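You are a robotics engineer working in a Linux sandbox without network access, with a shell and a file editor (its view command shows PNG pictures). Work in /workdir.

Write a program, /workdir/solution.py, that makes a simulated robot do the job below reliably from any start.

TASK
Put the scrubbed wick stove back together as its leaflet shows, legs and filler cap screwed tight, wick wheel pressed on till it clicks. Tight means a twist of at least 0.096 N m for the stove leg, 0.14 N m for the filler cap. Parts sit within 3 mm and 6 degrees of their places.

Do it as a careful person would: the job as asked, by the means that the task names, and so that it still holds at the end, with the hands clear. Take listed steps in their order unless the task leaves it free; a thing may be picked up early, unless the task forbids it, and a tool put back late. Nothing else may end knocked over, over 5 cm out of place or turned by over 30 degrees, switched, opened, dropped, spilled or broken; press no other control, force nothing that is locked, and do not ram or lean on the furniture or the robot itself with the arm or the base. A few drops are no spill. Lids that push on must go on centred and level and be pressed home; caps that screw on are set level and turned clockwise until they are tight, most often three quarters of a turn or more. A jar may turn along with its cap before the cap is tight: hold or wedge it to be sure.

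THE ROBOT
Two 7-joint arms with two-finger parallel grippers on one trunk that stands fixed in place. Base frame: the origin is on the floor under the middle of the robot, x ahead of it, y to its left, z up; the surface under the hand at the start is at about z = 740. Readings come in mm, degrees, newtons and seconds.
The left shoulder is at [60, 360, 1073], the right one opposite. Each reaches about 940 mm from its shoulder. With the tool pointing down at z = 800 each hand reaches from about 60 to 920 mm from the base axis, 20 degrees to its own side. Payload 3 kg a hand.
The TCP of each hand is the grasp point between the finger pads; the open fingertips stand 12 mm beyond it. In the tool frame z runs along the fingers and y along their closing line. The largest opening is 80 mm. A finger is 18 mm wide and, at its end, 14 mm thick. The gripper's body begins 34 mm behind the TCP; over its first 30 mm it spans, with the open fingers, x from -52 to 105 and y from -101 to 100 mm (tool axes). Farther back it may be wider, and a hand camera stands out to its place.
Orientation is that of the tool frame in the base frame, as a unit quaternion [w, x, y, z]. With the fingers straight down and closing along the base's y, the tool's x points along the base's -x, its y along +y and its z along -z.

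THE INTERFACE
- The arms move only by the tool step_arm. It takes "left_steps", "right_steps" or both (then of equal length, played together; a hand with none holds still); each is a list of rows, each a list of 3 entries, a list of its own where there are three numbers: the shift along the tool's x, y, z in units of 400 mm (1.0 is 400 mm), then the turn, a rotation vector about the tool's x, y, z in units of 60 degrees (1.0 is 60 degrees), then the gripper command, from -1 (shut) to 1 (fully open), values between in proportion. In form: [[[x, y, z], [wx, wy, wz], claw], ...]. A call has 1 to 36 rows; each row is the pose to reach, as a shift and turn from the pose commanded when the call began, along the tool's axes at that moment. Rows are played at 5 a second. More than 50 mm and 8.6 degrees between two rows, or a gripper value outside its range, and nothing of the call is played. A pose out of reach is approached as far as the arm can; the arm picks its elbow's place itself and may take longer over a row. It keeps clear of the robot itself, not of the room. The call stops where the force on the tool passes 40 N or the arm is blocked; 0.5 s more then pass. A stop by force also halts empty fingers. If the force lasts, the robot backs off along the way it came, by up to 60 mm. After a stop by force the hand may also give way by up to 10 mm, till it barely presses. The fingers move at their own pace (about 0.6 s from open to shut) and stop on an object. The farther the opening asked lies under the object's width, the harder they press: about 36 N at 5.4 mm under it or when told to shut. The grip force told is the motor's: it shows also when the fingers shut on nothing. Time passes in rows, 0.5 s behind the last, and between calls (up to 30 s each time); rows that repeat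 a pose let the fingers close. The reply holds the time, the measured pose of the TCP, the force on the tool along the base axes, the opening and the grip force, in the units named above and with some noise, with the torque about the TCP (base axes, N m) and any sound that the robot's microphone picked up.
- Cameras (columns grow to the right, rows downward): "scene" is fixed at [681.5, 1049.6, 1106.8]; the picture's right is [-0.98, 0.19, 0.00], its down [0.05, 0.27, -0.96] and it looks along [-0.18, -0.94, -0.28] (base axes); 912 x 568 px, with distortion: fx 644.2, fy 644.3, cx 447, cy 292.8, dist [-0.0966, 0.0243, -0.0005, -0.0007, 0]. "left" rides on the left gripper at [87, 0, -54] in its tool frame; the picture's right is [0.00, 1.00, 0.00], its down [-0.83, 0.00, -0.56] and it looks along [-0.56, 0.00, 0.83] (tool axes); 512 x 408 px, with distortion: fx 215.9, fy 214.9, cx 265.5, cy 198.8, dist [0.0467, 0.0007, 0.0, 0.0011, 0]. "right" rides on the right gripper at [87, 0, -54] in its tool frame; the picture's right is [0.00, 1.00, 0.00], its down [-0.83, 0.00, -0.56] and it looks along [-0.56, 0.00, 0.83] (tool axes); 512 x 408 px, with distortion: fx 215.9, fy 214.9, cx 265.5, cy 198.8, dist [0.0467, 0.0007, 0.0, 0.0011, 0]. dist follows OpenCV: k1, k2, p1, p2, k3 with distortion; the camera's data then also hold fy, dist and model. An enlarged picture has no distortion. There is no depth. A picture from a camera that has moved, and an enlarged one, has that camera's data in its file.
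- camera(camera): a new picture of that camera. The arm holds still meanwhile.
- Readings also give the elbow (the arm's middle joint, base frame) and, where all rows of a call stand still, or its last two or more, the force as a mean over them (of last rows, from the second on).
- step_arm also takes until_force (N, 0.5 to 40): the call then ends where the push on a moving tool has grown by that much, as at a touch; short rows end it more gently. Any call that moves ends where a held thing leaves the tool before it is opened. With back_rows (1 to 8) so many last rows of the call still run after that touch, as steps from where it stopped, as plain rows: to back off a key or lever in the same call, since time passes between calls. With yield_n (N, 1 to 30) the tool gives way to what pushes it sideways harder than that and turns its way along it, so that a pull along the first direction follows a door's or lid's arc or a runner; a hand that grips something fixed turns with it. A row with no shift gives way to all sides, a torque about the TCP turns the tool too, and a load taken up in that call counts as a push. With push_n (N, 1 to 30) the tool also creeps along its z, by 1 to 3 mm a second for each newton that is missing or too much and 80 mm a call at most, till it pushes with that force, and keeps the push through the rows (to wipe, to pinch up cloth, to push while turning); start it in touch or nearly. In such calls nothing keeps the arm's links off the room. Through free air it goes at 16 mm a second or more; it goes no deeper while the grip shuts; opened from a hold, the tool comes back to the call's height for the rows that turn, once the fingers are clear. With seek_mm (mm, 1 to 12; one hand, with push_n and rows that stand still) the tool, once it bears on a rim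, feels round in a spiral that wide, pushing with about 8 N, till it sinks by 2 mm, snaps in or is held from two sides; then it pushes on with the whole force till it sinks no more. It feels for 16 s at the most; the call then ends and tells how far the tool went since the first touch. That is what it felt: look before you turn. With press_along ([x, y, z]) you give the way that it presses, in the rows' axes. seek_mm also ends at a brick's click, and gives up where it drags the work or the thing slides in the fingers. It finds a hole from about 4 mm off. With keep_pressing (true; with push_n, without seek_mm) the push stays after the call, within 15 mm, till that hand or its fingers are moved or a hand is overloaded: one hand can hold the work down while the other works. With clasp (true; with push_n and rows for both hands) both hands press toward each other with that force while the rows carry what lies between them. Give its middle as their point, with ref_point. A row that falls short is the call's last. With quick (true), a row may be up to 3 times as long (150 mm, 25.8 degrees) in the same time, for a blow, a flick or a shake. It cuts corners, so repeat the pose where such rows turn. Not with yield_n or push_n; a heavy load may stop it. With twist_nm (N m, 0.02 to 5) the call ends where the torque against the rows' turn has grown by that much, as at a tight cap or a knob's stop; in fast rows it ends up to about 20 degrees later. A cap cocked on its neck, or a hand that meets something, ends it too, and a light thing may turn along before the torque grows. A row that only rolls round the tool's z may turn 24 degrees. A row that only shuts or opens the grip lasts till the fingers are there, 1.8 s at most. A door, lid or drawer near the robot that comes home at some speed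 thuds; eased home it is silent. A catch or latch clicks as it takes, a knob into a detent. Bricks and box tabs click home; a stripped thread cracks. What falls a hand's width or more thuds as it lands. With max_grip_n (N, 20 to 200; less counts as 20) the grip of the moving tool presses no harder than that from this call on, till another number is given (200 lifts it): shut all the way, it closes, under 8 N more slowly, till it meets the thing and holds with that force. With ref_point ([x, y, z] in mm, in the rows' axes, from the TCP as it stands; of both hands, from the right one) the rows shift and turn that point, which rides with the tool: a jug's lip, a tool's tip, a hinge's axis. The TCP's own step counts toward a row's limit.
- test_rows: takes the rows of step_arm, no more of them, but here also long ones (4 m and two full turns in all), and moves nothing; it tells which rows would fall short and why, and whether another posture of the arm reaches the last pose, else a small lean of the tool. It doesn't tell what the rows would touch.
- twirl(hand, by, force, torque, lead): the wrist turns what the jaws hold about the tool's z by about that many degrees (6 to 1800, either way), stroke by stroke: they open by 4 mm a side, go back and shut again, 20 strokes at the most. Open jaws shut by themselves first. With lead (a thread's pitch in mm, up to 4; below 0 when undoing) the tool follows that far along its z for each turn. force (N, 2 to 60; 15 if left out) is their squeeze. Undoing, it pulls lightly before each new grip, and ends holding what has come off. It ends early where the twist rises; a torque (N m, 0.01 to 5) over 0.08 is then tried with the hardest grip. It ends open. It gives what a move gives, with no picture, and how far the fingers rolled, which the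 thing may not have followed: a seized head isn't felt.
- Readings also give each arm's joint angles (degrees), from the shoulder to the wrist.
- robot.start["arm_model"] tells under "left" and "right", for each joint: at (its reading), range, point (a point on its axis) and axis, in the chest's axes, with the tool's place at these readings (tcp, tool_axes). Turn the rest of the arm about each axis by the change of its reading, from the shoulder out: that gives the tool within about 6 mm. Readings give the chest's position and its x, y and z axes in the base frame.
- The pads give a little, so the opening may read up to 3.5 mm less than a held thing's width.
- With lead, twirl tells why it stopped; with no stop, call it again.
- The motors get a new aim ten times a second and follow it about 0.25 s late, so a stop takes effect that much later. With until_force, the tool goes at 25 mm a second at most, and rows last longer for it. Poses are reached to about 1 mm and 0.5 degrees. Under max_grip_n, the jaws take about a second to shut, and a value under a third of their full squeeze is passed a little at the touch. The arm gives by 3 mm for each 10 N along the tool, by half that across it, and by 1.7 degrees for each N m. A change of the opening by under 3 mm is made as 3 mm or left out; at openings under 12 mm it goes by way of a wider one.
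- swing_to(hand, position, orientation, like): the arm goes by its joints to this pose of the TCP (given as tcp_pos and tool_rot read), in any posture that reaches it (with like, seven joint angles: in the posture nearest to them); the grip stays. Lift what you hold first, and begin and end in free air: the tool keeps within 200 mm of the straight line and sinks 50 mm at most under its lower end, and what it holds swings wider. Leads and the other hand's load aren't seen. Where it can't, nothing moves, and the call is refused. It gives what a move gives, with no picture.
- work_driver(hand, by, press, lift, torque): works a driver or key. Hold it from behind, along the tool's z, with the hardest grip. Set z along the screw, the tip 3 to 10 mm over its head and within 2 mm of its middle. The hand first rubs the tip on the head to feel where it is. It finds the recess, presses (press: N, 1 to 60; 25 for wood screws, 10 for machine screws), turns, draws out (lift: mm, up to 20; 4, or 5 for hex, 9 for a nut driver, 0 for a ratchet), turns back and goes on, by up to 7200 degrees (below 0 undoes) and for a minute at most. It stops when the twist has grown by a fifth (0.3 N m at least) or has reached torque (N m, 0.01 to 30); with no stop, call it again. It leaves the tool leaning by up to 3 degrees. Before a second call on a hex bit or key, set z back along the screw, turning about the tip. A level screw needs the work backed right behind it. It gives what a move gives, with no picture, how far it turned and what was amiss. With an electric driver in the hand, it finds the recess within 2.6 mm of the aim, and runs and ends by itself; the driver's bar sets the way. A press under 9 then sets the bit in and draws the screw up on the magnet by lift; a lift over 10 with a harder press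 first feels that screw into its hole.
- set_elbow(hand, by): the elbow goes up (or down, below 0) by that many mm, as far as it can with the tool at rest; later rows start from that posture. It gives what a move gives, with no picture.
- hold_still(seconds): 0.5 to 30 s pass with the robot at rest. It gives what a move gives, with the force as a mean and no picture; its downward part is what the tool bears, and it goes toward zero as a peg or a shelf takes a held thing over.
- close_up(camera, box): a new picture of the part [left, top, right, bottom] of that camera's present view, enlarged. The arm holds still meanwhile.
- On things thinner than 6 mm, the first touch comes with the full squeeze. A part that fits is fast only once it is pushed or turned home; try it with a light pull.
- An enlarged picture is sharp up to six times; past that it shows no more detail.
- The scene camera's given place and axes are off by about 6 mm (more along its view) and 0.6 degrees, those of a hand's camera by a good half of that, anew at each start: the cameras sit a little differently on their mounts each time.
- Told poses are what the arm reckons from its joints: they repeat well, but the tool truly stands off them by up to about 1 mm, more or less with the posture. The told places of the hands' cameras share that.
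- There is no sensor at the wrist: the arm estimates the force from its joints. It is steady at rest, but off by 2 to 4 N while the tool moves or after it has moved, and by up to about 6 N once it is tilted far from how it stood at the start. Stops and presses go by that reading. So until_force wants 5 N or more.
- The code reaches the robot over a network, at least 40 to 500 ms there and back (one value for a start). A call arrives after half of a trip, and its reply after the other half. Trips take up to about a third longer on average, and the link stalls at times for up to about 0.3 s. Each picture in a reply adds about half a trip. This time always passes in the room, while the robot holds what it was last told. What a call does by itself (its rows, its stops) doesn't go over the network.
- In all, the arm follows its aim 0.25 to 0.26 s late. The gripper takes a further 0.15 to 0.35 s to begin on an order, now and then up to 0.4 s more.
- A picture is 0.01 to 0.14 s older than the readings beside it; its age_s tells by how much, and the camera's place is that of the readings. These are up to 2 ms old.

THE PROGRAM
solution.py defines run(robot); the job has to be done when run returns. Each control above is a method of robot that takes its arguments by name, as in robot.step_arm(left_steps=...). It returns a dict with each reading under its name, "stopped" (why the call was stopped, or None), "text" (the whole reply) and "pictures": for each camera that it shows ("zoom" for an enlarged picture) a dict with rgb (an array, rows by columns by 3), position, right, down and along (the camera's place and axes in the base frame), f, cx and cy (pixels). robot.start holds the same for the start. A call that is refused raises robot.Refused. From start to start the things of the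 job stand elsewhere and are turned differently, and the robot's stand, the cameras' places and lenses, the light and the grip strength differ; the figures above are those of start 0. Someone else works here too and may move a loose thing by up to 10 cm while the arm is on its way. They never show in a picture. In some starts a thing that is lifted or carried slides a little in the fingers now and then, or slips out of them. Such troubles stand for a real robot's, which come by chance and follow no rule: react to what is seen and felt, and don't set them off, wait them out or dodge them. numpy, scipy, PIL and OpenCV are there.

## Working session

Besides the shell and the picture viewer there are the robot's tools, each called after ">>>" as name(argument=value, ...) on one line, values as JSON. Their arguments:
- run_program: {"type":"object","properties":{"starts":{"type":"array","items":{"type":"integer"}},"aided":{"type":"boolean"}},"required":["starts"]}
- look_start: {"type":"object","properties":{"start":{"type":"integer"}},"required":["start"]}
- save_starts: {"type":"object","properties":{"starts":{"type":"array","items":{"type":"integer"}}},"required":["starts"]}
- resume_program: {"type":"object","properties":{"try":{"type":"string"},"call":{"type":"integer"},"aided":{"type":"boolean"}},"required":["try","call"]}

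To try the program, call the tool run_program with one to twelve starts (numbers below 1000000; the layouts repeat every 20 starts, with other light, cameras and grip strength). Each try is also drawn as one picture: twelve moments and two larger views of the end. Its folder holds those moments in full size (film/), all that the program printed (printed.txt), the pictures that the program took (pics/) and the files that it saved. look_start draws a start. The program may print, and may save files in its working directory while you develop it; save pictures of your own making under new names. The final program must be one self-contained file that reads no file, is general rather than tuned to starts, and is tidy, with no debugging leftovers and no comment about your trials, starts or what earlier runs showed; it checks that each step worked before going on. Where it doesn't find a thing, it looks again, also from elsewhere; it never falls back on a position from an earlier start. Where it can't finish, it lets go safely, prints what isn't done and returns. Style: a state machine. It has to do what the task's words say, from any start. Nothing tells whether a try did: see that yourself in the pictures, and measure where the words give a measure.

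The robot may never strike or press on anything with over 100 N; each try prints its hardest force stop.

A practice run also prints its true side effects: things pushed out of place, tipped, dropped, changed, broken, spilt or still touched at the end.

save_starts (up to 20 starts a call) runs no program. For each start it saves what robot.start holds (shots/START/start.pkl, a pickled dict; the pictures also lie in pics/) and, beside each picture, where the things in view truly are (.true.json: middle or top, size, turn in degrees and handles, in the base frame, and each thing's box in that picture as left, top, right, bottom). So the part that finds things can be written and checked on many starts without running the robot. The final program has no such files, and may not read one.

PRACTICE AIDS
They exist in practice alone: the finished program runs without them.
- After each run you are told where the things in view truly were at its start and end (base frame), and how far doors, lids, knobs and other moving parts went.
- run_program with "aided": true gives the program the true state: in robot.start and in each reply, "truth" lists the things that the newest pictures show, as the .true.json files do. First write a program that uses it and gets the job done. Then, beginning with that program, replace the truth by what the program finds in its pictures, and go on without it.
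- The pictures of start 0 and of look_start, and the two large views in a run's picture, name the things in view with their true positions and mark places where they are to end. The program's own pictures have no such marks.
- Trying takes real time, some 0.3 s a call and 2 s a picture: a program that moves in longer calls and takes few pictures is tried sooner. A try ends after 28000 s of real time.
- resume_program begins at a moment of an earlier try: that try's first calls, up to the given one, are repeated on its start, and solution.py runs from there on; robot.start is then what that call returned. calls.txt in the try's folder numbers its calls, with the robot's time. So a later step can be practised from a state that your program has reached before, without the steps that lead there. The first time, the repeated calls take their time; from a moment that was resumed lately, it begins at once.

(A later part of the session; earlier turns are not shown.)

```bash
cd /workdir; cat src/10_geometry.py src/20_parts.py
```

```text
"""Reassembles a wick stove in the order of its leaflet.

Each hand camera is calibrated on the tank.  A state machine then takes the parts one by one:
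find, pick, measure in the hand, seat, fasten, verify.  All parts are bodies of revolution, so one
model (a few tubes and their edges) serves for finding, measuring and collision checks.
Units are mm, degrees and newtons; poses are 4 x 4 matrices in the base frame.
"""
import re
from contextlib import suppress
from copy import copy
from dataclasses import dataclass, field, replace
from enum import Enum, auto
from itertools import product, takewhile

import cv2
import numpy as np
from numpy.linalg import inv as inverse
from scipy import ndimage
from scipy.spatial.transform import Rotation

# ------------------------------------------------------------------------------------- geometry

EX, EY, EZ = np.eye(3)


def unit(v):
    return np.asarray(v, float) / (np.linalg.norm(v) + 1e-12)


def pose(shift=(0, 0, 0), turn=(0, 0, 0)):
    """Pose from a position and a rotation vector."""
    T = np.eye(4)
    T[:3, :3] = cv2.Rodrigues(np.radians(np.asarray(turn, float)))[0]
    T[:3, 3] = shift
    return T


def spin(angle):
    return pose(turn=EZ * angle)


def apply(T, points):
    return np.asarray(points, float) @ T[:3, :3].T + T[:3, 3]


def turn_of(T):
    return Rotation.from_matrix(T[:3, :3]).as_rotvec(degrees=True)


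def raised(T, height):
    return pose(EZ * height) @ T


def placed(T, position):
    out = T.copy()
    out[:3, 3] = position
    return out


def turned(T, turn, about):
    """T turned by a rotation vector of the base frame about a point."""
    return pose(about, turn) @ pose(-np.asarray(about, float)) @ T


def swing(a, b):
    """The shortest rotation vector that takes direction a to direction b."""
    normal = np.cross(a, b)
    if np.linalg.norm(normal) < 1e-6:
        normal = np.cross(a, EX if abs(a[0]) < 0.9 else EY)
    return unit(normal) * angle_between(a, b)


def angle_between(a, b):
    return float(np.degrees(np.arccos(np.clip(unit(a) @ unit(b), -1, 1))))


def heading(v):
    return float(np.degrees(np.arctan2(v[1], v[0])))


def wrap(angle, period=360):
    return (angle + period / 2) % period - period / 2


def polar(radius, angle):
    return radius * np.cos(np.radians(angle)), radius * np.sin(np.radians(angle))


def hand_pose(position, yaw=0.0, pitch=0.0):
    """Fingers down and camera toward the robot, then pitched (above 0 lifts the camera) and yawed."""
    return pose(position, EZ * yaw) @ pose(turn=EY * (180 + pitch))


def lean_of(T):
    """By how much the fingers of a hand at T are off the vertical."""
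    return np.degrees(np.arccos(np.clip(-T[..., 2, 2], -1, 1)))


def yaw_of(T):
    """The yaw of a hand's pose, whichever way it leans."""
    return np.degrees(np.arctan2(-T[..., 1, 0] - T[..., 0, 1], T[..., 1, 1] - T[..., 0, 0]))


# ---------------------------------------------------------------------------------------- parts


def circle(x, y, z, radius, count):
    angles = np.arange(count) * 360 / count
    return np.column_stack([*polar(radius, angles), 0 * angles]) + (x, y, z)


@dataclass(eq=False)
class Shape:
    """A body in its own frame: origin in the middle of its foot, z along its axis."""
    tubes: list                                 # solid: x, y, bottom, top, inner and outer radius
    rings: list                                 # circular edges: x, y, z, radius
    bevels: list = field(default_factory=list)  # circles that show only in the outline: z, radius
    walls: list = field(default_factory=list)   # cylinder outlines: bottom, top, radius (and x, y)
    lines: list = field(default_factory=list)   # straight edges: two end points
    paint: list = field(default_factory=list)   # circles that show its colour: z, radius

    def __post_init__(self):
        self.tubes = np.array(self.tubes, float)
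        self.height = self.tubes[:, 3].max()
        self.radius = (np.hypot(self.tubes[:, 0], self.tubes[:, 1]) + self.tubes[:, 5]).max()
        self.middle = EZ * self.height / 2
        points, tangents = [], []
        for x, y, z, r in [(0, 0, *bevel) for bevel in self.bevels] + self.rings:
            spokes = circle(0, 0, 0, 1, int(np.clip(2 * r + 20, 24, 120)))
            points.append(r * spokes + (x, y, z))
            tangents.append(np.cross(EZ, spokes))
        for a, b in self.lines:
            points.append(np.linspace(a, b, 10))
            tangents.append(np.tile(unit(np.subtract(b, a)), (10, 1)))
        self.points, self.tangents = np.vstack(points), np.vstack(tangents)
        self.soft = slice(sum(map(len, points[:len(self.bevels)])))
        self.painted = np.vstack([np.zeros((0, 3))] + [circle(0, 0, z, r, int(min(1 + 1.5 * r, 10))) for z, r in self.paint])
        self.halo = circle(*self.middle, self.radius + 6, 16)
        self.hull = np.vstack([circle(x, y, z, outer, 16 if outer > 5 else 1)
                               for x, y, z0, z1, _, outer in self.tubes for z in (z0, z1)])
        self.surface = np.vstack([circle(x, y, z, r, int(9 * r) + 1) for x, y, z0, z1, inner, outer in self.tubes
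                                  for r, z in self.section(z0, z1, inner, outer)])

    @staticmethod
    def section(z0, z1, inner, outer):
        """Radii and heights, under a millimetre apart, round the section of a tube."""
        radii, heights = (np.linspace(a, b, int((b - a) / 0.7) + 2) for a, b in ((inner, outer), (z0, z1)))
        return [*product(radii, (z0, z1)), *product([outer], heights)]

    def edges(self, eye):
        """Points and tangents of the edges that can be seen from eye."""
        points, tangents = [self.points], [self.tangents]
        for z0, z1, r, *centre in self.walls:
            centre = np.array(centre or (0, 0))
            reach = np.linalg.norm(eye[:2] - centre)
            if reach > r * 1.05:
                z = np.linspace(z0, z1, int(np.clip((z1 - z0) / 2, 6, 20)))
                for side in (-1, 1):
                    x, y = centre + polar(r, heading(eye[:2] - centre) + side * np.degrees(np.arccos(r / reach)))
                    points.append(np.stack([x + 0 * z, y + 0 * z, z], 1))
                    tangents.append(np.tile(EZ, (len(z), 1)))
        points, tangents = np.vstack(points), np.vstack(tangents)
        seen = ~self.hides(points, eye)
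        if self.bevels:
            seen[self.soft] = self.beside(points[self.soft], eye)
        return points[seen], tangents[seen]

    def beside(self, points, eye):
        """Whether each point is seen neither behind nor in front of the body."""
        return ~self.hides(2 * points - eye, eye)

    def hides(self, points, eye, skin=0.3):
        """Whether the body lies between each point and eye."""
        x, y, z0, z1, inner, outer = self.tubes.T[:, :, None]
        dx, dy, dz = (eye - points).T
        dz = np.where(abs(dz) < 1e-6, 1e-6, dz)
        px, py = points[:, 0] - x, points[:, 1] - y
        enter, leave = (z0 + skin - points[:, 2]) / dz, (z1 - skin - points[:, 2]) / dz
        t0, t1 = np.clip(np.minimum(enter, leave), 0, 1), np.clip(np.maximum(enter, leave), 0, 1)
        nearest = np.clip(-(px * dx + py * dy) / (dx * dx + dy * dy + 1e-9), t0, t1)
        r0, r1, least = (np.hypot(px + t * dx, py + t * dy) for t in (t0, t1, nearest))
        meets_wall = (np.maximum(r0, r1) > inner + skin) | (inner == 0)
        return ((t1 > t0) & (least < outer - skin) & meets_wall).any(0)


def sleeve_shape(inner, outer, height):
    return Shape(tubes=[(0, 0, 0, height, inner, outer)],
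                 rings=[(0, 0, z, r) for z in (0, height) for r in (inner, outer)],
                 walls=[(2, height - 2, outer)], paint=[(height * k, inner) for k in (0.25, 0.7)])


@dataclass
class Grip:
    """How the pads take a part: across its axis or, with an offset, across its wall or along a rib."""
    width: float
    band: tuple                 # the heights between which the pads may press
    tips: tuple                 # heights to try for the fingertips
    offset: float = 0
    angles: range = range(0, 360, 10)   # of the hand about the part's axis


@dataclass(eq=False)
class Kind:
    """What is known of a sort of part."""
    name: str
    tint: str
    shape: Shape
    grip: Grip = None
    tilts: tuple = (0,)         # how it may rest, in degrees from upright, the usual ways first
    steady: float = 0           # the tilt from which it falls back upright
    period: float = 0           # the yaw after which it looks the same; 0 if it is round
    wick: float = 0             # the height at which it is white; 0 if it has no wick


MAT_THICKNESS = 10.0
TANK_TOP = 52.0
TANK_SHOULDER = [(TANK_TOP, 101.8), (45.4, 104.3), (32, 105.2)]
WICK_TUBES = [polar(37, angle) for angle in (210, 150, 330, 30, 270, 90)]     # the handiest for a leaning hand last
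STUDS = [polar(90, 120 * k) for k in range(3)]
NECK = polar(83, 180)
SPINDLE = polar(84, -60)

TANK = Kind("tank", "green", Shape(
    tubes=[(0, 0, 0, z, 0, r) for z, r in TANK_SHOULDER] + [(*NECK, TANK_TOP, 66, 8.5, 11)]
    + [(*SPINDLE, TANK_TOP, 56, 0, 6.5), (*SPINDLE, TANK_TOP, 66, 0, 2.95)]
    + [(*c, TANK_TOP, 72, 6.5, 9.15) for c in WICK_TUBES] + [(*c, TANK_TOP, 63, 0, 2.8) for c in STUDS],
    rings=[(*NECK, 66.1, 10.95), (*SPINDLE, 67, 1.95)] + [(*c, 72, 9.15) for c in WICK_TUBES]
    + [(*c, 62.9, 2.2) for c in STUDS], bevels=TANK_SHOULDER,
    walls=[(57, 64.5, 2.95, *SPINDLE)] + [(54, 62, 2.8, *c) for c in STUDS]))
SOCKET = Kind("socket on the mat", "grey", Shape(
    tubes=[(0, 0, 0, 10, 7, 10)], rings=[(0, 0, 10, 7), (0, 0, 10, 10)], paint=[(6, 3)]))

STRAINER = Kind("fuel strainer", "blue", Shape(
    tubes=[(0, 0, 0, 11.6, 0, 7.4), (0, 0, 11.6, 22.3, 6.7, 10.73)],
    rings=[(0, 0, 22.3, 6.7), (0, 0, 21.5, 10.7), (0, 0, 11.6, 10.7), (0, 0, 0.3, 7)],
    walls=[(12, 21, 10.73), (1, 11, 7.4)], paint=[(4, 0), (8, 0), (17, 8)]),
    Grip(21.5, (11.6, 22.3), (12.5,)), tilts=(0, 73, 20, 95, 180), steady=15)
WHEEL = Kind("wick wheel", "glossy", Shape(
    tubes=[(0, 0, 0, 4.2, 0, 6.9), (0, 0, 4.2, 4.9, 0, 12), (0, 0, 4.9, 17, 0, 12.7), (0, 0, 17, 19.1, 0, 11.15)],
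    rings=[(0, 0, 0, 3.3), (0, 0, 0, 6.9), (0, 0, 19.1, 11.15)], bevels=[(4.2, 12), (4.9, 12.7), (17, 12.7)],
    walls=[(5.4, 16.5, 12.7), (0.5, 3.7, 6.9)], paint=[(2, 0), (7, 10), (16, 10)]),
    Grip(25.6, (5, 17), (1, 5)), tilts=(0, 90, 30, 60, 155, 180), steady=15)
CAP = Kind("filler cap", "red", Shape(
    tubes=[(0, 0, 0, 23, 0, 15.55), (0, 0, 23, 24, 0, 14.7)],
    rings=[(0, 0, 24, 14.7), (0, 0, 0, 15.3)], walls=[(2, 22, 15.7)], paint=[(4, 12), (20, 12)]),
    Grip(31.4, (0, 23), (7,)), tilts=(0, 25, 90, 180), steady=30)
HOLDER = Kind("wick holder", "brass", Shape(
    tubes=[(0, 0, 0, 2.5, 0, 4.6), (0, 0, 2.5, 33.4, 0, 6), (0, 0, 33.4, 39, 0, 4.5), (0, 0, 39, 40, 0, 3.4)],
    rings=[(0, 0, 39, 4.5), (0, 0, 34, 4.5)], bevels=[(0, 4.6), (2.5, 6), (33.4, 6)],
    walls=[(3, 33, 6), (35, 38.5, 4.5)], paint=[(z, 3.3) for z in (8, 15, 22)]),
    Grip(12, (2.5, 33.4), (10, 17, 20, 25)), tilts=(90, 0, 75, 105), wick=37.5)
TROUGH = Kind("wick trough", "steel", Shape(
    tubes=[(0, 0, 0, 4.3, 19, 64.2), (0, 0, 0, 12.5, 51.6, 53.4), (0, 0, 0, 14, 19, 24.3),
           (0, 0, 0, 24.4, 18.9, 21.9)],
    rings=[(0, 0, 4.3, 64.2), (0, 0, 12.5, 51.6), (0, 0, 12.5, 53.4), (0, 0, 24.4, 18.9), (0, 0, 24.4, 21.9)]
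    + [(*c, 4.4, 6.9) for c in WICK_TUBES], paint=[(4.3, 47), (4.3, 60)]),
    Grip(48.6, (4.3, 20), (7,)), tilts=(0, 8), period=60)
LEG = Kind("leg", "steel", Shape(
    tubes=[(0, 0, 0, 94, 0, 8), (0, 0, 94, 135, 0, 8.9), (0, 0, 135, 142, 0, 3.95), (0, 0, 142, 146, 0, 2.6)],
    rings=[(0, 0, 135, 8.2), (0, 0, 135, 3.95), (0, 0, 146, 2.5)], bevels=[(0, 8)],
    walls=[(3, 45, 8), (48, 88, 8), (97, 133, 8.9), (136, 141, 3.95)],
    paint=[(135, 6)] + [(z, 0) for z in range(5, 120, 6)]),
    Grip(17.9, (0, 135), (114,)), tilts=(0, 90))
NARROW_SLEEVE = Kind("narrow sleeve", "grey", sleeve_shape(26, 28.5, 70),
                     Grip(57, (0, 70), (54, 59)), tilts=(0, 18, 90))
WIDE_SLEEVE = Kind("wide sleeve", "grey", sleeve_shape(46.5, 49, 72),
                   Grip(3.4, (0, 72), (57, 61), offset=47.3), tilts=(0, 10))
JACKET = Kind("jacket", "green", sleeve_shape(56.4, 58.9, 96.3),
              Grip(3.2, (0, 96), (79, 84), offset=57.3), tilts=(0, 8))
SPREADER = Kind("flame spreader", "brass", Shape(
    tubes=[(0, 0, 0, 7.6, 0, 24), (0, 0, 7.6, 10, 0, 31), (0, 0, 10, 25, 0, 7)],
    rings=[(0, 0, 7.6, 31), (0, 0, 10, 31), (0, 0, 25, 6.3)], walls=[(11, 24, 7)], paint=[(10, 14), (10, 27)]),
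    Grip(14, (10, 25), (12.5,)), tilts=(0, 20))
PLATE = Kind("top plate", "black", Shape(
    tubes=[(0, 0, 0, 2.7, 61.25, 106.8), (0, 0, 0, 14.6, 104.3, 106.8), (0, 0, 0, 7, 61.25, 64)],
    rings=[(0, 0, z, 106.8) for z in (0, 14.6)] + [(0, 0, z, 61.25) for z in (0, 7)]
    + [(*c, 2.7, 4.9) for c in STUDS], paint=[(3, 67), (3, 100)]),
    Grip(46.2, (0, 12), (1,), offset=83.7), tilts=(0, 5), period=120)
STAND = Kind("pot stand", "black", Shape(
    tubes=[(0, 0, 0, 14.6, 68, 74.5)]
    + [(*polar(r, 60 * k), 14.6, 32, 0, 3.2) for k in range(6) for r in np.linspace(43.5, 87.5, 9)],
    rings=[(0, 0, z, r) for z in (0, 14.6) for r in (68, 74.5)],
    lines=[apply(spin(60 * k), [(40, y, 32), (90, y, 32)]) for k in range(6) for y in (-3, 3)], paint=[(8, 71)]),
    Grip(50.4, (27, 32), (16,), offset=65.5, angles=range(30, 360, 60)), tilts=(0, 7), period=60)

# What lies about at first, in the order of the search: large things, which may hide others, come first.
STOCK = {PLATE: 1, JACKET: 1, STAND: 1, TROUGH: 1, WIDE_SLEEVE: 1, NARROW_SLEEVE: 1, SPREADER: 1,
         CAP: 1, STRAINER: 1, LEG: 3, WHEEL: 1, HOLDER: 6, SOCKET: 6}


@dataclass
class Step:
    """One step of the leaflet; places are in the tank's frame."""
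    kind: Kind
    height: float               # of the part's foot when it is home
    spots: list = field(default_factory=lambda: [(0, 0)])
    yaw: float = 0
    proud: float = 0.5          # how far above its home the part is fastened or let go
    torque: float = 0           # N m to screw it on with
    pitch: float = 0            # of its thread
    clicks: bool = False


LEAFLET = [
    Step(STRAINER, 55, [NECK]),
    Step(WHEEL, 56, [SPINDLE], proud=2, clicks=True),
    Step(CAP, 57, [NECK], proud=4, torque=0.2, pitch=2),
    Step(HOLDER, 52, WICK_TUBES, proud=5),
    Step(TROUGH, 72),
    Step(LEG, 52, STUDS, proud=6.5, torque=0.14, pitch=1),
    Step(NARROW_SLEEVE, 76.3),
    Step(WIDE_SLEEVE, 76.3),
    Step(JACKET, 76.3),
    Step(SPREADER, 138.7),
    Step(PLATE, 187.2),
    Step(STAND, 189.9, yaw=30, proud=1),
]


@dataclass(eq=False)
class Thing:
    kind: Kind
    pose: np.ndarray
    likeness: float = 0.0       # how well the pictures confirmed it
    seated: bool = False
    tries: int = 0

    @property
    def shape(self):
        return self.kind.shape

    @property
    def middle(self):
        return apply(self.pose, self.shape.middle)

    @property
    def tilt(self):
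        return angle_between(self.pose[:3, 2], EZ)
```

```bash
cd /workdir; cat src/30_vision.py
```

```text
# --------------------------------------------------------------------------------------- vision


# Ranges of log(red / blue), log(green^2 / (red * blue)) and brightness, with the mat taken as white.
TINTS = {"blue": ((-9, -0.5), (-0.4, 0.4), (0.1, 9)), "red": ((0.5, 9), (-9, -0.4), (0.15, 9)),
         "brass": ((0.3, 9), (0.17, 9), (0.25, 9)), "green": ((-9, 0.25), (0.25, 9), (0.05, 9)),
         "black": ((-0.4, 0.4), (-0.3, 0.25), (0, 0.42)), "steel": ((-0.35, -0.06), (-0.2, 0.1), (0.5, 9)),
         "grey": ((-0.05, 0.25), (-0.1, 0.12), (0.1, 0.68)), "white": ((-0.08, 0.14), (-0.1, 0.12), (0.6, 9)),
         "wick": ((-0.15, 0.22), (-0.15, 0.2), (0.45, 9)), "glossy": ((-0.4, 0.4), (-0.3, 0.25), (-9, 0.42))}
MISTAKEN = {"black": ["grey"], "grey": ["black", "glossy"], "glossy": ["black", "grey", "steel"]}


class View:
    """A picture without distortion, and the pose of the hand that took it."""

    def __init__(self, picture, tool, mount, opening, white):
        self.rgb = picture["rgb"]
        self.smooth = cv2.GaussianBlur(self.rgb.astype(np.float32), (0, 0), 0.8)
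        self.focal, self.centre = picture["f"], np.array([picture["cx"], picture["cy"]])
        self.tool, self.mount, self.opening, self.white = tool, mount, opening, white
        self.masks = {}

    @property
    def camera(self):
        return self.tool @ self.mount

    @property
    def eye(self):
        return self.camera[:3, 3]

    def project(self, points):
        q = apply(inverse(self.camera), points)
        return self.focal * q[..., :2] / np.maximum(q[..., 2:], 1) + self.centre

    def ray(self, pixel):
        return unit(self.camera[:3, :3] @ np.append((np.asarray(pixel) - self.centre) / self.focal, 1))

    def on_plane(self, pixel, z):
        ray = self.ray(pixel)
        return self.eye + ray * (z - self.eye[2]) / ray[2]

    def pixels_per_mm(self, point):
        return self.focal / max(apply(inverse(self.camera), point)[2], 1)

    def inside(self, pixels, margin=3):
        size = np.array(self.rgb.shape[1::-1])
        return ((pixels >= margin) & (pixels <= size - 1 - margin)).all(-1)

    def outline(self, shape, T, screens=()):
        """Visible edge points of a shape at T: in its own frame, in pixels, and their normals."""
        own, tangents = shape.edges(apply(inverse(T), self.eye))
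        points = apply(T, own)
        pixels = self.project(points)
        along = self.project(points + 0.1 * tangents @ T[:3, :3].T) - pixels
        normals = along[:, ::-1] * (1, -1) / (np.linalg.norm(along, axis=1, keepdims=True) + 1e-9)
        seen = self.inside(pixels) & ~behind_fingers(self, points)
        seen[seen] = ~screened(points[seen], self.eye, screens)
        return own[seen], pixels[seen], normals[seen]

    def mask(self, tint):
        if tint not in self.masks:
            balanced = self.smooth / self.white
            balanced = balanced / np.percentile(balanced.max(2), 80) + 0.025
            red, green, blue = np.moveaxis(balanced, 2, 0)
            traits = [np.log(red / blue), np.log(green ** 2 / (red * blue)), balanced.max(2)]
            if tint == "brass":     # shaded wood leans the same way, but less and over wide areas
                traits[1] -= np.clip(ndimage.grey_opening(cv2.blur(traits[1], (5, 5)), 15), 0, 0.35)
            if tint == "glossy":    # black with bluish highlights
                traits[2] -= 3 * np.clip(-traits[0] - 0.02, 0, 0.1)
            inside = [(low <= trait) & (trait <= high) for trait, (low, high) in zip(traits, TINTS[tint])]
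            self.masks[tint] = np.all(inside, 0).astype(np.float32)
        return self.masks[tint]

    def unclaimed(self, tint, things):
        """The mask of a tint, without the pixels that known things of a like tint cover."""
        mask = self.mask(tint).copy()
        for thing in things:
            if thing.kind.tint in [tint, *MISTAKEN.get(tint, [])]:
                pixels = self.project(apply(thing.pose, thing.shape.surface))
                free = np.ones_like(mask)
                columns, rows = np.round(pixels[self.inside(pixels, 0)]).astype(int).T
                free[rows, columns] = 0
                mask *= cv2.erode(free, np.ones((2 * int(min(self.pixels_per_mm(thing.middle), 12)) + 3,) * 2))
        return mask

    def sample(self, image, pixels):
        """The image's values at an array of pixels of any shape."""
        flat = pixels.reshape(-1, 2).astype(np.float32)
        rows = np.pad(flat, ((0, 256 - len(flat) % 256), (0, 0))).reshape(-1, 256, 2)
        values = cv2.remap(image, rows, None, cv2.INTER_LINEAR, borderMode=cv2.BORDER_REPLICATE)
        return values.reshape(-1, *image.shape[2:])[:len(flat)].reshape(pixels.shape[:-1] + image.shape[2:])


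def screened(points, eye, screens):
    """Whether one of the things stands between each point and eye."""
    hidden = np.zeros(len(points), bool)
    rays = points - eye
    rays /= np.linalg.norm(rays, axis=1, keepdims=True)
    for thing in screens:
        aside = np.linalg.norm(np.cross(rays, thing.middle - eye), axis=1)
        near = aside < np.hypot(thing.shape.radius, thing.shape.height / 2)
        if near.any():
            back = inverse(thing.pose)
            hidden[near] |= thing.shape.hides(apply(back, points[near]), apply(back, eye))
    return hidden


def white_of(views):
    """The colour of the mat, which is the palest large thing in the views."""
    colours = np.vstack([view.smooth.reshape(-1, 3) for view in views])
    paleness = colours.min(1)
    low, high = np.percentile(paleness, (72, 92))
    return np.median(colours[(low <= paleness) & (paleness <= high)], 0)


def finger_boxes(opening):
    """Opposite corners of the boxes that make up the two fingers, in the tool frame."""
    layers = [(9, 0, 14, -7, 12), (9.5, 6, 19, -13, -7), (10, 10, 23, -19, -13), (10.5, 11, 26, -34, -19)]
    return [((-half, min(ys), z0), (half, max(ys), z1))
            for half, inner, outer, z0, z1 in layers for side in (-1, 1)
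            for ys in [(side * (opening / 2 + inner), side * (opening / 2 + outer))]]


def behind_fingers(view, points, margin=1.2):
    """Whether the fingers of the hand that took the view cover each point."""
    boxes = np.array(finger_boxes(view.opening))
    eye = view.mount[:3, 3]
    rays = apply(inverse(view.tool), points) - eye
    rays = np.where(abs(rays) < 1e-6, 1e-6, rays)
    a, b = (boxes[:, :1] - margin - eye) / rays, (boxes[:, 1:] + margin - eye) / rays
    enter, leave = np.minimum(a, b).max(2), np.maximum(a, b).min(2)
    return ((enter < leave) & (enter < 1.05)).any(0)


def match_edges(view, shape, T, reach, screens=()):
    """For each model edge point, the picture's edge within reach pixels along its normal."""
    own, pixels, normals = view.outline(shape, T, screens)
    if len(own) == 0:
        return own, pixels, normals, np.zeros(0), np.zeros(0)
    steps = np.arange(-reach - 1, reach + 1.01, 0.5)
    across = pixels[:, None] + normals[:, None] * steps[:, None]
    along = (normals[:, ::-1] * (-1, 1))[:, None]
    profile = sum(view.sample(view.smooth, across + k * along) for k in (-1.5, 0, 1.5)) / 3
    slope = np.linalg.norm(profile[:, 2:] - profile[:, :-2], axis=2)
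    peak = (slope[:, 1:-1] >= slope[:, 2:]) & (slope[:, 1:-1] > slope[:, :-2])
    merit = peak * np.sqrt(slope[:, 1:-1]) * np.exp(-0.5 * (steps[2:-2] / (0.6 * reach)) ** 2)
    best, rows = merit.argmax(1) + 1, np.arange(len(own))
    before, strength, after = slope[rows, best - 1], slope[rows, best], slope[rows, best + 1]
    fraction = np.clip(0.5 * (before - after) / np.minimum(before - 2 * strength + after, -1e-6), -0.5, 0.5)
    offset = steps[best + 1] + 0.5 * fraction
    return own, pixels + normals * offset[:, None], normals, offset, strength * (merit.max(1) > 0)


def edge_equations(view, T, match, tolerance):
    """Misses in pixels, their weights, the points, and how the misses grow as the points move."""
    own, found, normals, _, strength = match
    points = apply(T, own)
    q = apply(inverse(view.camera), points)
    miss = ((view.project(points) - found) * normals).sum(1)
    slope = np.column_stack([normals, -(normals * q[:, :2]).sum(1) / q[:, 2]]) * view.focal / q[:, 2:]
    weight = np.clip((strength - 1.5) / 5, 0, 1) / (1 + (miss / tolerance) ** 2)
    return miss, weight, points, slope @ view.camera[:3, :3].T


def twist_columns(points, slope, frame):
    """Derivatives of the misses by a shift along and a turn about the axes of a frame."""
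    R = frame[:3, :3]
    return np.hstack([slope @ R, np.radians(np.cross(points - frame[:3, 3], slope) @ R)])


def fit(views, shape, T, spread, reach=3.0, frame=None, screens=()):
    """Refines a pose on the edges in the views, from up to reach mm away.

    spread tells how far the pose may be off: along, then about the axes of the frame.
    """
    middle = apply(T, shape.middle)
    frame = placed(T, middle) if frame is None else frame
    prior = np.diag(1 / np.maximum(spread, 1e-3) ** 2)
    twist, start = np.zeros(6), T
    scale = [view.pixels_per_mm(middle) for view in views]
    for share in (1, 0.7, 0.5, 0.3, 0.15, 0):
        reaches = [np.clip(share * reach * s, 2, 30) for s in scale]
        matches = [match_edges(view, shape, T, r, screens) for view, r in zip(views, reaches)]
        for _ in range(3):
            H, g = prior.copy(), prior @ twist
            for view, match, r in zip(views, matches, reaches):
                miss, weight, points, slope = edge_equations(view, T, match, max(0.6, r / 4))
                J = twist_columns(points, slope, frame)
                H += 0.2 * (J.T * weight) @ J
                g += 0.2 * (J.T * weight) @ miss
            twist -= np.linalg.solve(H, g)
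            T = frame @ pose(twist[:3], twist[3:]) @ inverse(frame) @ start
    return pose(T[:3, 3], turn_of(T))


def support(views, shape, T, screens=(), slack=0.5):
    """The share of the shape's visible edges that the views confirm to within slack mm."""
    votes = []
    for view in views:
        pixels = max(1.3, slack * view.pixels_per_mm(apply(T, shape.middle)))
        *_, offset, strength = match_edges(view, shape, T, 2 * pixels, screens)
        votes += list(np.clip((strength - 1.5) / 3, 0, 1) * (abs(offset) < pixels))
    return np.mean(votes) if len(votes) >= 20 else 0.0


def measure_in_hand(view, kind, held, grasp):
    """The pose in the tool frame of a part that was last held so; None if it is gone.

    It may have slid downward, as the hand stands now or as it stood at the grasp.
    """
    twist = 1.5 if kind.period or kind.grip.offset else 0

    def attempt(start):
        T = fit([view], kind.shape, view.tool @ start, (1.0, 0.5, 0.8, 1.5, 1.5, twist), 2.5, view.tool)
        return support([view], kind.shape, T), inverse(view.tool) @ T

    share, best = attempt(held)
    if share < 0.8:
        slides = [pose(-T[2, :3] * (1, 0, 1) * slip) for T in (view.tool, grasp) for slip in (3, 6, 9, 12)]
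        slid = max((attempt(T @ held) for T in slides), key=lambda result: result[0])
        if slid[0] > share + 0.12:
            share, best = slid
    return best if share > 0.35 else None


def slide(view, shape, T, reach, screens=()):
    """The level shift of T, within reach mm, that lays its outline best on the picture's edges."""
    own, pixels, normals = view.outline(shape, T, screens)
    if len(own) < 20:
        return T, 0.0
    keep = slice(None, None, max(1, len(own) // 150))
    points, normals = apply(T, own[keep]), normals[keep]
    step = max(1.5 / view.pixels_per_mm(points.mean(0)), reach / 30)
    blurred = cv2.GaussianBlur(view.smooth, (0, 0), 0.5 * step * view.pixels_per_mm(points.mean(0)))
    line = np.arange(-reach, reach + step / 2, step)
    shifts = np.array([(x, y, 0) for x in line for y in line])
    pixels = view.project(points + shifts[:, None])
    contrast = np.linalg.norm(view.sample(blurred, pixels + normals) - view.sample(blurred, pixels - normals), axis=2)
    merit = (np.sqrt(np.minimum(contrast, 40)) * view.inside(pixels)).mean(1)
    return pose(shifts[merit.argmax()]) @ T, merit.max()


def calibrate_mount(views, poses):
    """The camera's mount and the tank's pose that reconcile the tank poses fitted view by view."""
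    turn = max(range(0, 360, 60), key=lambda turn: sum(
        support([view], TANK.shape, T @ spin(turn), slack=1.5) for view, T in zip(views, poses)))
    poses = [fit([view], TANK.shape, T @ spin(turn), (5, 5, 8, 0.5, 0.5, 2), 2) for view, T in zip(views, poses)]
    matches = [match_edges(view, TANK.shape, T, 2) for view, T in zip(views, poses)]
    tank = pose(poses[0][:3, 3], EZ * heading(poses[0][:3, 0]))
    mount, drift = views[0].mount, np.zeros(12)
    prior = np.diag(1 / np.array([50, 50, 50, 0.01, 0.01, 10, 4, 4, 4, 0.4, 0.4, 0.4]) ** 2)
    for tolerance in (30, 10, 3, 1, 0.6, 0.6):
        H, g = prior.copy(), prior @ drift
        for view, match in zip(views, matches):
            miss, weight, points, slope = edge_equations(view, tank, match, tolerance)
            J = np.hstack([twist_columns(points, slope, tank), -twist_columns(points, slope, view.camera)])
            H += 0.05 * (J.T * weight) @ J
            g += 0.05 * (J.T * weight) @ miss
        change = -np.linalg.solve(H, g)
        drift += change
        tank, mount = tank @ pose(change[:3], change[3:6]), mount @ pose(change[6:9], change[9:])
        for view in views:
            view.mount = mount
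    return mount, tank


def plan_view(view, image, z, corner, size, step):
    """The image as it lies on the level plane at z: rows run along x, columns along y."""
    x, y = np.meshgrid(*(corner[k] + step * np.arange(int(size[k] / step)) for k in (0, 1)), indexing="ij")
    pixels = view.project(np.stack([x, y, np.full(x.shape, z)], -1))
    return view.sample(image, pixels), view.inside(pixels, 1)


def rough_tank(view, z):
    """Middle of the largest green disc at height z, or None where there is none of the tank's size."""
    corner, step = view.eye[:2] - (400, 600), 3.0
    plan, seen = plan_view(view, view.smooth, z, corner, (900, 1200), step)
    green = (plan[..., 1] > 1.25 * plan[..., 0] + 3) & (plan[..., 1] > 1.1 * plan[..., 2]) & seen
    green = ndimage.binary_fill_holes(ndimage.binary_closing(green, iterations=3))
    depth = ndimage.distance_transform_edt(green) * step
    if depth.max() < 0.9 * TANK.shape.radius:
        return None
    return np.append(corner + step * np.array(np.unravel_index(depth.argmax(), depth.shape)), z)
```

```bash
cd /workdir; cat src/32_bench.py src/35_kinematics.py
```

```text
# ---------------------------------------------------------------------------------------- bench


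TABLE_HEIGHT = 740.0
LEAFLET_GAP = 55        # the leaflet leans back from this far behind the mat
WALL_GAP = 195          # a wall runs this far right of the mat
SILL_GAP = 150          # and, along the mat's front half, a window sill this far
PERCHED = 0.75          # the trust in a part that seems to lie on or in another
SURE = 0.7              # the likeness at which a search looks no further


class Relief:
    """The height of everything on the bench, in cells of a millimetre."""

    def __init__(self, corner, heights):
        self.corner, self.heights = corner, heights

    def cells(self, points):
        return tuple(np.clip(points[..., k] - self.corner[k] + 0.5, 0, self.heights.shape[k] - 1).astype(int)
                     for k in (0, 1))

    def under(self, points):
        return self.heights[self.cells(points)]

    def with_things(self, things):
        heights = self.heights.copy()
        for thing in things:
            points = apply(thing.pose, thing.shape.surface)
            np.maximum.at(heights, self.cells(points), points[:, 2].astype(np.float32))
        return Relief(self.corner, heights)

    def widened(self, *margins):
        """A relief with a layer for each margin, in which everything is wider by that much."""
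        brushes = [cv2.getStructuringElement(cv2.MORPH_ELLIPSE if margin < 12 else cv2.MORPH_RECT, (2 * margin + 1,) * 2)
                   for margin in margins]
        return Relief(self.corner, np.dstack([cv2.dilate(self.heights, brush) for brush in brushes]))

    def gaps(self, points, poses):
        """For each pose and layer, how high above the relief the lowest of the points stays."""
        return np.array([(placed_points[:, 2:] - self.under(placed_points).reshape(len(points), -1)).min(0)
                         for T in poses for placed_points in [apply(T, points)]])

    def resting(self, shape, T, shifts):
        """The level shifts of T, each given the height that sets the shape down on the relief."""
        points = apply(T, shape.hull) + shifts[:, None] * (1, 1, 0)
        return np.column_stack([shifts[:, :2], (self.under(points) - points[..., 2]).max(1)])


class Stove:
    """The tank and what is seated on it, as one shape in the tank's frame."""

    middle = EZ * TANK_TOP

    def __init__(self, tank, things):
        self.parts = [Thing(thing.kind, inverse(tank.pose) @ thing.pose) for thing in things if thing.seated]

    def edges(self, eye):
        points, tangents = [], []
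        for part in self.parts:
            own, along = part.shape.edges(apply(inverse(part.pose), eye))
            points.append(apply(part.pose, own))
            tangents.append(along @ part.pose[:3, :3].T)
        points, tangents = np.vstack(points), np.vstack(tangents)
        seen = ~screened(points, eye, self.parts)
        return points[seen], tangents[seen]


class Bench:
    """The table with its mat, the tank, and the things as they were last seen."""

    def __init__(self, tank, views):
        self.tank = Thing(TANK, tank, seated=True)
        self.things = [self.tank]
        self.level = tank[2, 3]
        corner, size = np.round(tank[:2, 3]) - (350, 750), (900, 1500)
        votes = sum(np.prod(plan_view(view, view.mask("white"), self.level, corner, size, 1), 0) for view in views)
        pale = cv2.morphologyEx((votes > 0.9).astype(np.uint8), cv2.MORPH_OPEN, np.ones((21, 21)))
        pale |= Relief(corner, np.zeros(size, np.float32)).with_things(self.things).heights > 0
        labels = ndimage.label(pale)[0]
        counts = [(labels == labels[350, 750]).sum(axis) for axis in (1, 0)]
        self.mat = corner + np.transpose([np.flatnonzero(count > 0.3 * count.max())[[0, -1]] for count in counts])
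        self.lay_out()

    def lay_out(self):
        """The ground that things rest on, and the room that the hands keep out of."""
        corner = self.mat[0] - 300
        (front, right), (back, left) = (self.mat - corner).astype(int)
        heights = np.full((back + 300, left + 300), self.level - MAT_THICKNESS, np.float32)
        heights[front:back + 1, right:left + 1] = self.level
        self.ground = Relief(corner, cv2.erode(heights, np.ones((9, 9))))
        rows, columns = np.indices(heights.shape, np.float32)
        leaflet = np.clip(1.7 * (rows - back - LEAFLET_GAP), 0, 280)
        wall = columns < right - np.where(rows < (front + back) / 2 + 20, SILL_GAP, WALL_GAP)
        self.room = Relief(corner, np.float32(heights + leaflet + 900 * wall))

    def others(self, thing):
        return [other for other in self.things if other is not thing]

    def holding(self, things):
        """The bench as it would be with these things on it."""
        bench = copy(self)
        bench.things = list(things)
        return bench

    def spots(self, step):
        """A grid over the mat and the table around it."""
        return grid_over(*(self.mat + [(-70, -190), (60, 190)]), step)

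    def track_stove(self, views, screens, reach=0):
        """Moves the stove to where the views show it, up to reach mm away; returns whether they do."""
        stove = Stove(self.tank, self.things)

        def attempt(T):
            T = fit(views, stove, T, (1.5, 1.5, 1, 0, 0, 0.5), 2.5, screens=screens)
            return support(views, stove, T, screens, 1.0), raised(T, self.level - T[2, 3])

        share, best = attempt(self.tank.pose)
        if reach and share < 0.7:
            view = min(views, key=lambda view: np.linalg.norm(view.project(self.tank.middle) - view.centre))
            starts = [self.tank.pose @ spin(yaw) for yaw in np.linspace(-reach, reach, 9) / 4]
            T, _ = max((slide(view, stove, T, reach, screens) for T in starts), key=lambda hit: hit[1])
            moved = attempt(fit(views, stove, T, (6, 6, 0, 0, 0, 4), 2 + reach / 25, screens=screens))
            if moved[0] > share + 0.12:
                share, best = moved
        if share < 0.45:
            return False
        for thing, part in zip([thing for thing in self.things if thing.seated], stove.parts):
            thing.pose = best @ part.pose
        return True

    def anchor(self, view, screens):
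        """Corrects the place of a view by the stove, so that it measures from there."""
        T = fit([view], Stove(self.tank, self.things), self.tank.pose, (1, 1, 1, 0, 0, 0), 1.5, screens=screens)
        view.tool = self.tank.pose @ inverse(T) @ view.tool

    def grounded(self, views, thing):
        """The pose of a thing with the depth that follows from its resting on the ground, if it does."""
        gap = self.ground.gaps(thing.shape.hull, [thing.pose])[0, 0]
        if abs(gap) > 3:
            return thing.pose
        return fit(views, thing.shape, raised(thing.pose, -gap), (2, 2, 0, 0, 0, 0), 2, pose(thing.middle), self.others(thing))


def grid_over(low, high, step):
    x, y = np.meshgrid(np.arange(low[0], high[0], step), np.arange(low[1], high[1], step))
    return np.column_stack([x.ravel(), y.ravel(), np.zeros(x.size)])


def turns_at(kind, tilt):
    """The orientations to try for a kind of part that rests at a tilt."""
    shape = kind.shape
    sweep = max(shape.height / 2, shape.radius) * np.sin(np.radians(tilt))
    headings = np.linspace(0, 360, int(np.clip(1.3 * sweep, 8, 60)) if sweep > 1 else 1, endpoint=False)
    return [spin(angle) @ pose(turn=EY * tilt) for angle in headings]


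def painted(kind, T):
    """Points of a part that show its tint; steel shows it only where it faces up."""
    points = apply(T, kind.shape.painted)
    return points[points[:, 2] > points[:, 2].max() - 15] if kind.tint == "steel" else points


def best_two(scores):
    """The mean of the two best views' scores."""
    return np.sort(scores, 0)[-2:].mean(0)


def contrast_merit(view, shape, T, shifts):
    """How well the outline lies on the picture's edges, for each shift of T."""
    merit = np.zeros(len(shifts))
    tiles = shifts[:, :2] // 100 @ (1, 1000)
    for tile in np.unique(tiles):
        chosen = tiles == tile
        there = pose(shifts[chosen].mean(0)) @ T
        own, _, normals = view.outline(shape, there)
        if len(own) >= 20:
            keep = np.linspace(0, len(own) - 1, 48).astype(int)
            pixels = view.project(apply(T, own[keep]) + shifts[chosen, None])
            across = normals[keep] * max(1.5, 1.2 * view.pixels_per_mm(there[:3, 3]))
            contrast = view.sample(view.smooth, pixels + across) - view.sample(view.smooth, pixels - across)
            merit[chosen] = np.sqrt(np.minimum(np.linalg.norm(contrast, axis=2) / 50, 1)).mean(1)
    return merit


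def guesses(views, masks, kind, tilt, ground, relief, spots):
    """Poses at which a part would rest on the relief and match the views, the likeliest first."""
    turns = [placed(T, -painted(kind, T).mean(0)) for T in turns_at(kind, tilt)]
    centres = spots + EZ * (relief.under(spots) - apply(turns[0], kind.shape.hull)[:, 2].min())[:, None]
    span = np.linalg.norm(painted(kind, turns[0]), axis=1).min() + 6
    near = []
    for view, mask in zip(views, masks):
        gap, at = cv2.distanceTransform((mask == 0).astype(np.uint8), cv2.DIST_L2, 3), view.project(centres)
        near.append((view.sample(gap, at) < span * view.pixels_per_mm(centres.mean(0))) & view.inside(at, 0))
    likely = best_two(near) >= (0.5 if kind.wick else 1)
    found = []
    for T in turns:
        shifts = relief.resting(kind.shape, T, spots[likely])
        merit = np.zeros((len(views), len(shifts)))
        for row, view, mask, shown in zip(merit, views, masks, np.array(near)[:, likely]):
            at = view.project(painted(kind, T) + shifts[shown, None])
            row[shown] = (view.sample(mask, at) * view.inside(at)).mean(1)
        merit *= np.where(shifts[:, 2] > ground.resting(kind.shape, T, shifts)[:, 2] + 5, PERCHED ** 2, 1)
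        colour = best_two(merit)
        keep = np.argsort(-colour)[:min(6000 // len(turns) + 100, (colour > 0.25).sum())]
        merit, shifts = np.sqrt(merit[:, keep]), shifts[keep]
        for row, view in zip(merit, views):
            row[row > 0] *= contrast_merit(view, kind.shape, T, shifts[row > 0])
            if kind.wick:
                row *= 0.3 + 0.7 * view.sample(view.mask("wick"), view.project(apply(T, EZ * kind.wick) + shifts))
        found += [(value, T, shift) for value, shift in zip(best_two(merit), shifts)]
    return (pose(shift) @ T for _, T, shift in sorted(found, key=lambda entry: -entry[0]))


def refine(views, kind, T, screens, lean, reach):
    """Fits a part that is near T, letting it lean by about so many degrees."""
    shape = kind.shape
    across = unit(np.cross(EZ, T[:3, 2] + 1e-3 * EX))
    frame = pose(apply(T, shape.middle), EZ * heading(across))
    turns = (lean / 3, 0, lean) if abs(T[2, 2]) < 0.1 else (lean, lean, 2 * lean * abs(T[:2, 2]).max())
    T = fit(views, shape, T, (6, 6, 2.5 if lean else 1.5, *turns), reach, frame, screens)
    if kind.period:
        yaws = np.arange(-kind.period / 2, kind.period / 2, 2.5)
        T = max((T @ spin(yaw) for yaw in yaws), key=lambda T: support(views, shape, T, screens, 1.0))
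        T = fit(views, shape, T, (3, 3, 1.5, lean, lean, 3), 2.5, screens=screens)
    return T


def likeness(views, masks, kind, T, screens):
    """How well the views confirm a part by its edges, its colour and its standing out, from 0 to 1."""
    shape, scores = kind.shape, []
    for view, mask in zip(views, masks):
        points = painted(kind, T)
        pixels = view.project(points)
        seen = view.inside(pixels) & ~screened(points, view.eye, screens) & ~behind_fingers(view, points)
        if seen.mean() > 0.3:
            halo = view.project(apply(T, shape.halo[shape.beside(shape.halo, apply(inverse(T), view.eye))]))
            wick = view.sample(view.mask("wick"), view.project(apply(T, [EZ * kind.wick])))[0] if kind.wick else 1
            scores.append((support([view], shape, T, screens, 0.9), view.sample(mask, pixels[seen]).mean(), wick,
                           view.sample(mask, halo).sum() / max(len(halo), 1)))
    if not scores:
        return 0.0
    edges, colour, wick, halo = np.transpose(scores)
    doubt = 1 if len(scores) >= min(2, len(views)) else 0.6
    return float(doubt * edges.mean() * np.sqrt((colour.max() + best_two(colour)) / 2 * (0.3 + 0.7 * wick.mean())
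                                                * min(1.2 - halo.mean(), 1)))


def settle(views, masks, kind, T, screens, reach=3.5):
    """The part that the views show near T; it is taken as upright unless it clearly leans."""
    shares = [view.inside(view.project(painted(kind, T))).mean() for view in views]
    near = [views[k] for k in np.argsort(shares)[-4:] if shares[k] > 0]
    options = [(refine(near, kind, T, screens, 10, reach), 0.9 if T[2, 2] > 0.9 else 1.0)]
    if T[2, 2] > 0.97:
        upright = turned(T, swing(T[:3, 2], EZ), apply(T, kind.shape.points.mean(0)))
        options.append((refine(near, kind, upright, screens, 0, reach), 1.0))
    elif abs(T[2, 2]) < 0.5:
        options.append((refine(near, kind, turned(T, EZ * 180, painted(kind, T).mean(0)), screens, 10, reach), 1.0))
    things = [Thing(kind, T, trust * likeness(views, masks, kind, T, screens)) for T, trust in options]
    return max(things, key=lambda thing: thing.likeness)


def search(views, kind, bench, known, spots, count):
    """The things of a kind that the views show at the spots, beside the known ones; the best first."""
    shape, relief, found = kind.shape, bench.ground.with_things(known), []
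    for rank, tilt in enumerate(kind.tilts):
        sure = [thing for thing in found if thing.likeness > SURE]
        if rank > 1 and len(sure) >= count:
            break
        masks, tried = [view.unclaimed(kind.tint, known + sure[:count - 1]) for view in views], []
        for T in guesses(views, masks, kind, tilt, bench.ground, relief, spots):
            middle = apply(T, shape.middle)
            axes = [axis for at, axis in tried if np.linalg.norm(at - middle) < max(shape.radius, 15)]
            if len(axes) < 3 and all(angle_between(axis, T[:3, 2]) > 15 for axis in axes):
                tried.append((middle, T[:3, 2]))
                thing = settle(views, masks, kind, T, known)
                enclosed = any(np.linalg.norm((thing.middle - other.middle)[:2]) < other.shape.radius - shape.radius
                               for other in known if other.kind is not SOCKET)
                if enclosed or abs(bench.ground.gaps(shape.hull, [thing.pose])[0, 0]) > 6:
                    thing.likeness *= PERCHED
                found = distinct(found + [thing])
                if len(tried) > 2 * max(count - len(sure), 0) + 2:
                    break
    return found


def distinct(things):
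    """The best of the things, without those that overlap a better one."""
    kept, cores = [], np.zeros((0, 3))
    for thing in sorted(things, key=lambda thing: -thing.likeness):
        core = apply(thing.pose, np.outer(np.linspace(0.1, 0.9, 7), 2 * thing.shape.middle))
        if (np.linalg.norm(core[:, None] - cores, axis=2) > 1.7 * thing.shape.radius).all():
            kept.append(thing)
            cores = np.vstack([cores, core])
    return kept


# ----------------------------------------------------------------------------------- kinematics


class Chain:
    """The joints of one arm, to foresee its posture at a pose of the tool."""

    EASY = np.array([0, 10, 0, 110, 0, 65, -45.0])              # elbow up, wrist in the middle of its range
    STIFFNESS = np.array([0.1, 0.1, 1, 0.1, 0.6, 0.1, 0.05])    # how dear each joint's way from there is

    def __init__(self, start, side):
        model = start["arm_model"][side]
        chest = pose(start["chest position"])
        chest[:3, :3] = np.transpose(start["chest axes"])
        self.zero, self.range = np.array(model["at"]), np.array(model["range"])
        self.range[3, 0] = 36       # the arm is all but stretched there
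        self.points = apply(chest, model["point"])
        self.axes = np.array([unit(axis) for axis in model["axis"]]) @ chest[:3, :3].T
        tool = pose(model["tcp"])
        tool[:3, :3] = Rotation.from_matrix(np.transpose(model["tool_axes"])).as_matrix()
        self.tool = chest @ tool

    def forward(self, joints):
        """For rows of joint angles: the tool's poses, and a point on and the direction of each axis."""
        T = np.tile(np.eye(4), (len(joints), 1, 1))
        points, axes = [], []
        for point, axis, angle in zip(self.points, self.axes, (joints - self.zero).T):
            points.append(T[:, :3, :3] @ point + T[:, :3, 3])
            axes.append(T[:, :3, :3] @ axis)
            step = np.tile(np.eye(4), (len(joints), 1, 1))
            step[:, :3, :3] = Rotation.from_rotvec(np.outer(angle, axis), degrees=True).as_matrix()
            step[:, :3, 3] = point - step[:, :3, :3] @ point
            T = T @ step
        return T @ self.tool, np.stack(points, 1), np.stack(axes, 1)

    def solve(self, goals):
        """The easiest joint angles for each goal, and how far (mm or degrees) they fall short of it."""
        goals = np.asarray(goals)
        joints = np.tile(self.EASY, (len(goals), 1))
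        reach = goals[:, :2, 3] - self.points[0, :2]
        bearing = np.degrees(np.arctan2(reach[:, 1], reach[:, 0]))
        joints[:, 0] = bearing * np.sign(self.axes[0, 2])
        joints[:, 6] += wrap((yaw_of(goals) - bearing) * np.sign(self.axes[6, 2]) - self.EASY[6])
        for pull in [0.3] * 12 + [0] * 4:
            tools, points, axes = self.forward(joints)
            turn = Rotation.from_matrix(goals[:, :3, :3] @ tools[:, :3, :3].transpose(0, 2, 1)).as_rotvec(degrees=True)
            miss = np.hstack([(goals[:, :3, 3] - tools[:, :3, 3]) / 5, turn])
            J = np.concatenate([np.radians(np.cross(axes, tools[:, None, :3, 3] - points)) / 5, axes], 2)
            H = J @ J.transpose(0, 2, 1) + 0.002 * np.eye(7)
            g = J @ miss[..., None] + 0.002 * pull * (self.STIFFNESS * (self.EASY - joints))[..., None]
            step = np.linalg.solve(H, g)[..., 0]
            step /= np.maximum(abs(step).max(1, keepdims=True) / 25, 1)
            joints = np.clip(joints + step, self.range[:, 0] + 6, self.range[:, 1] - 6)
        return joints, abs(miss * (5, 5, 5, 1, 1, 1)).max(1)
```

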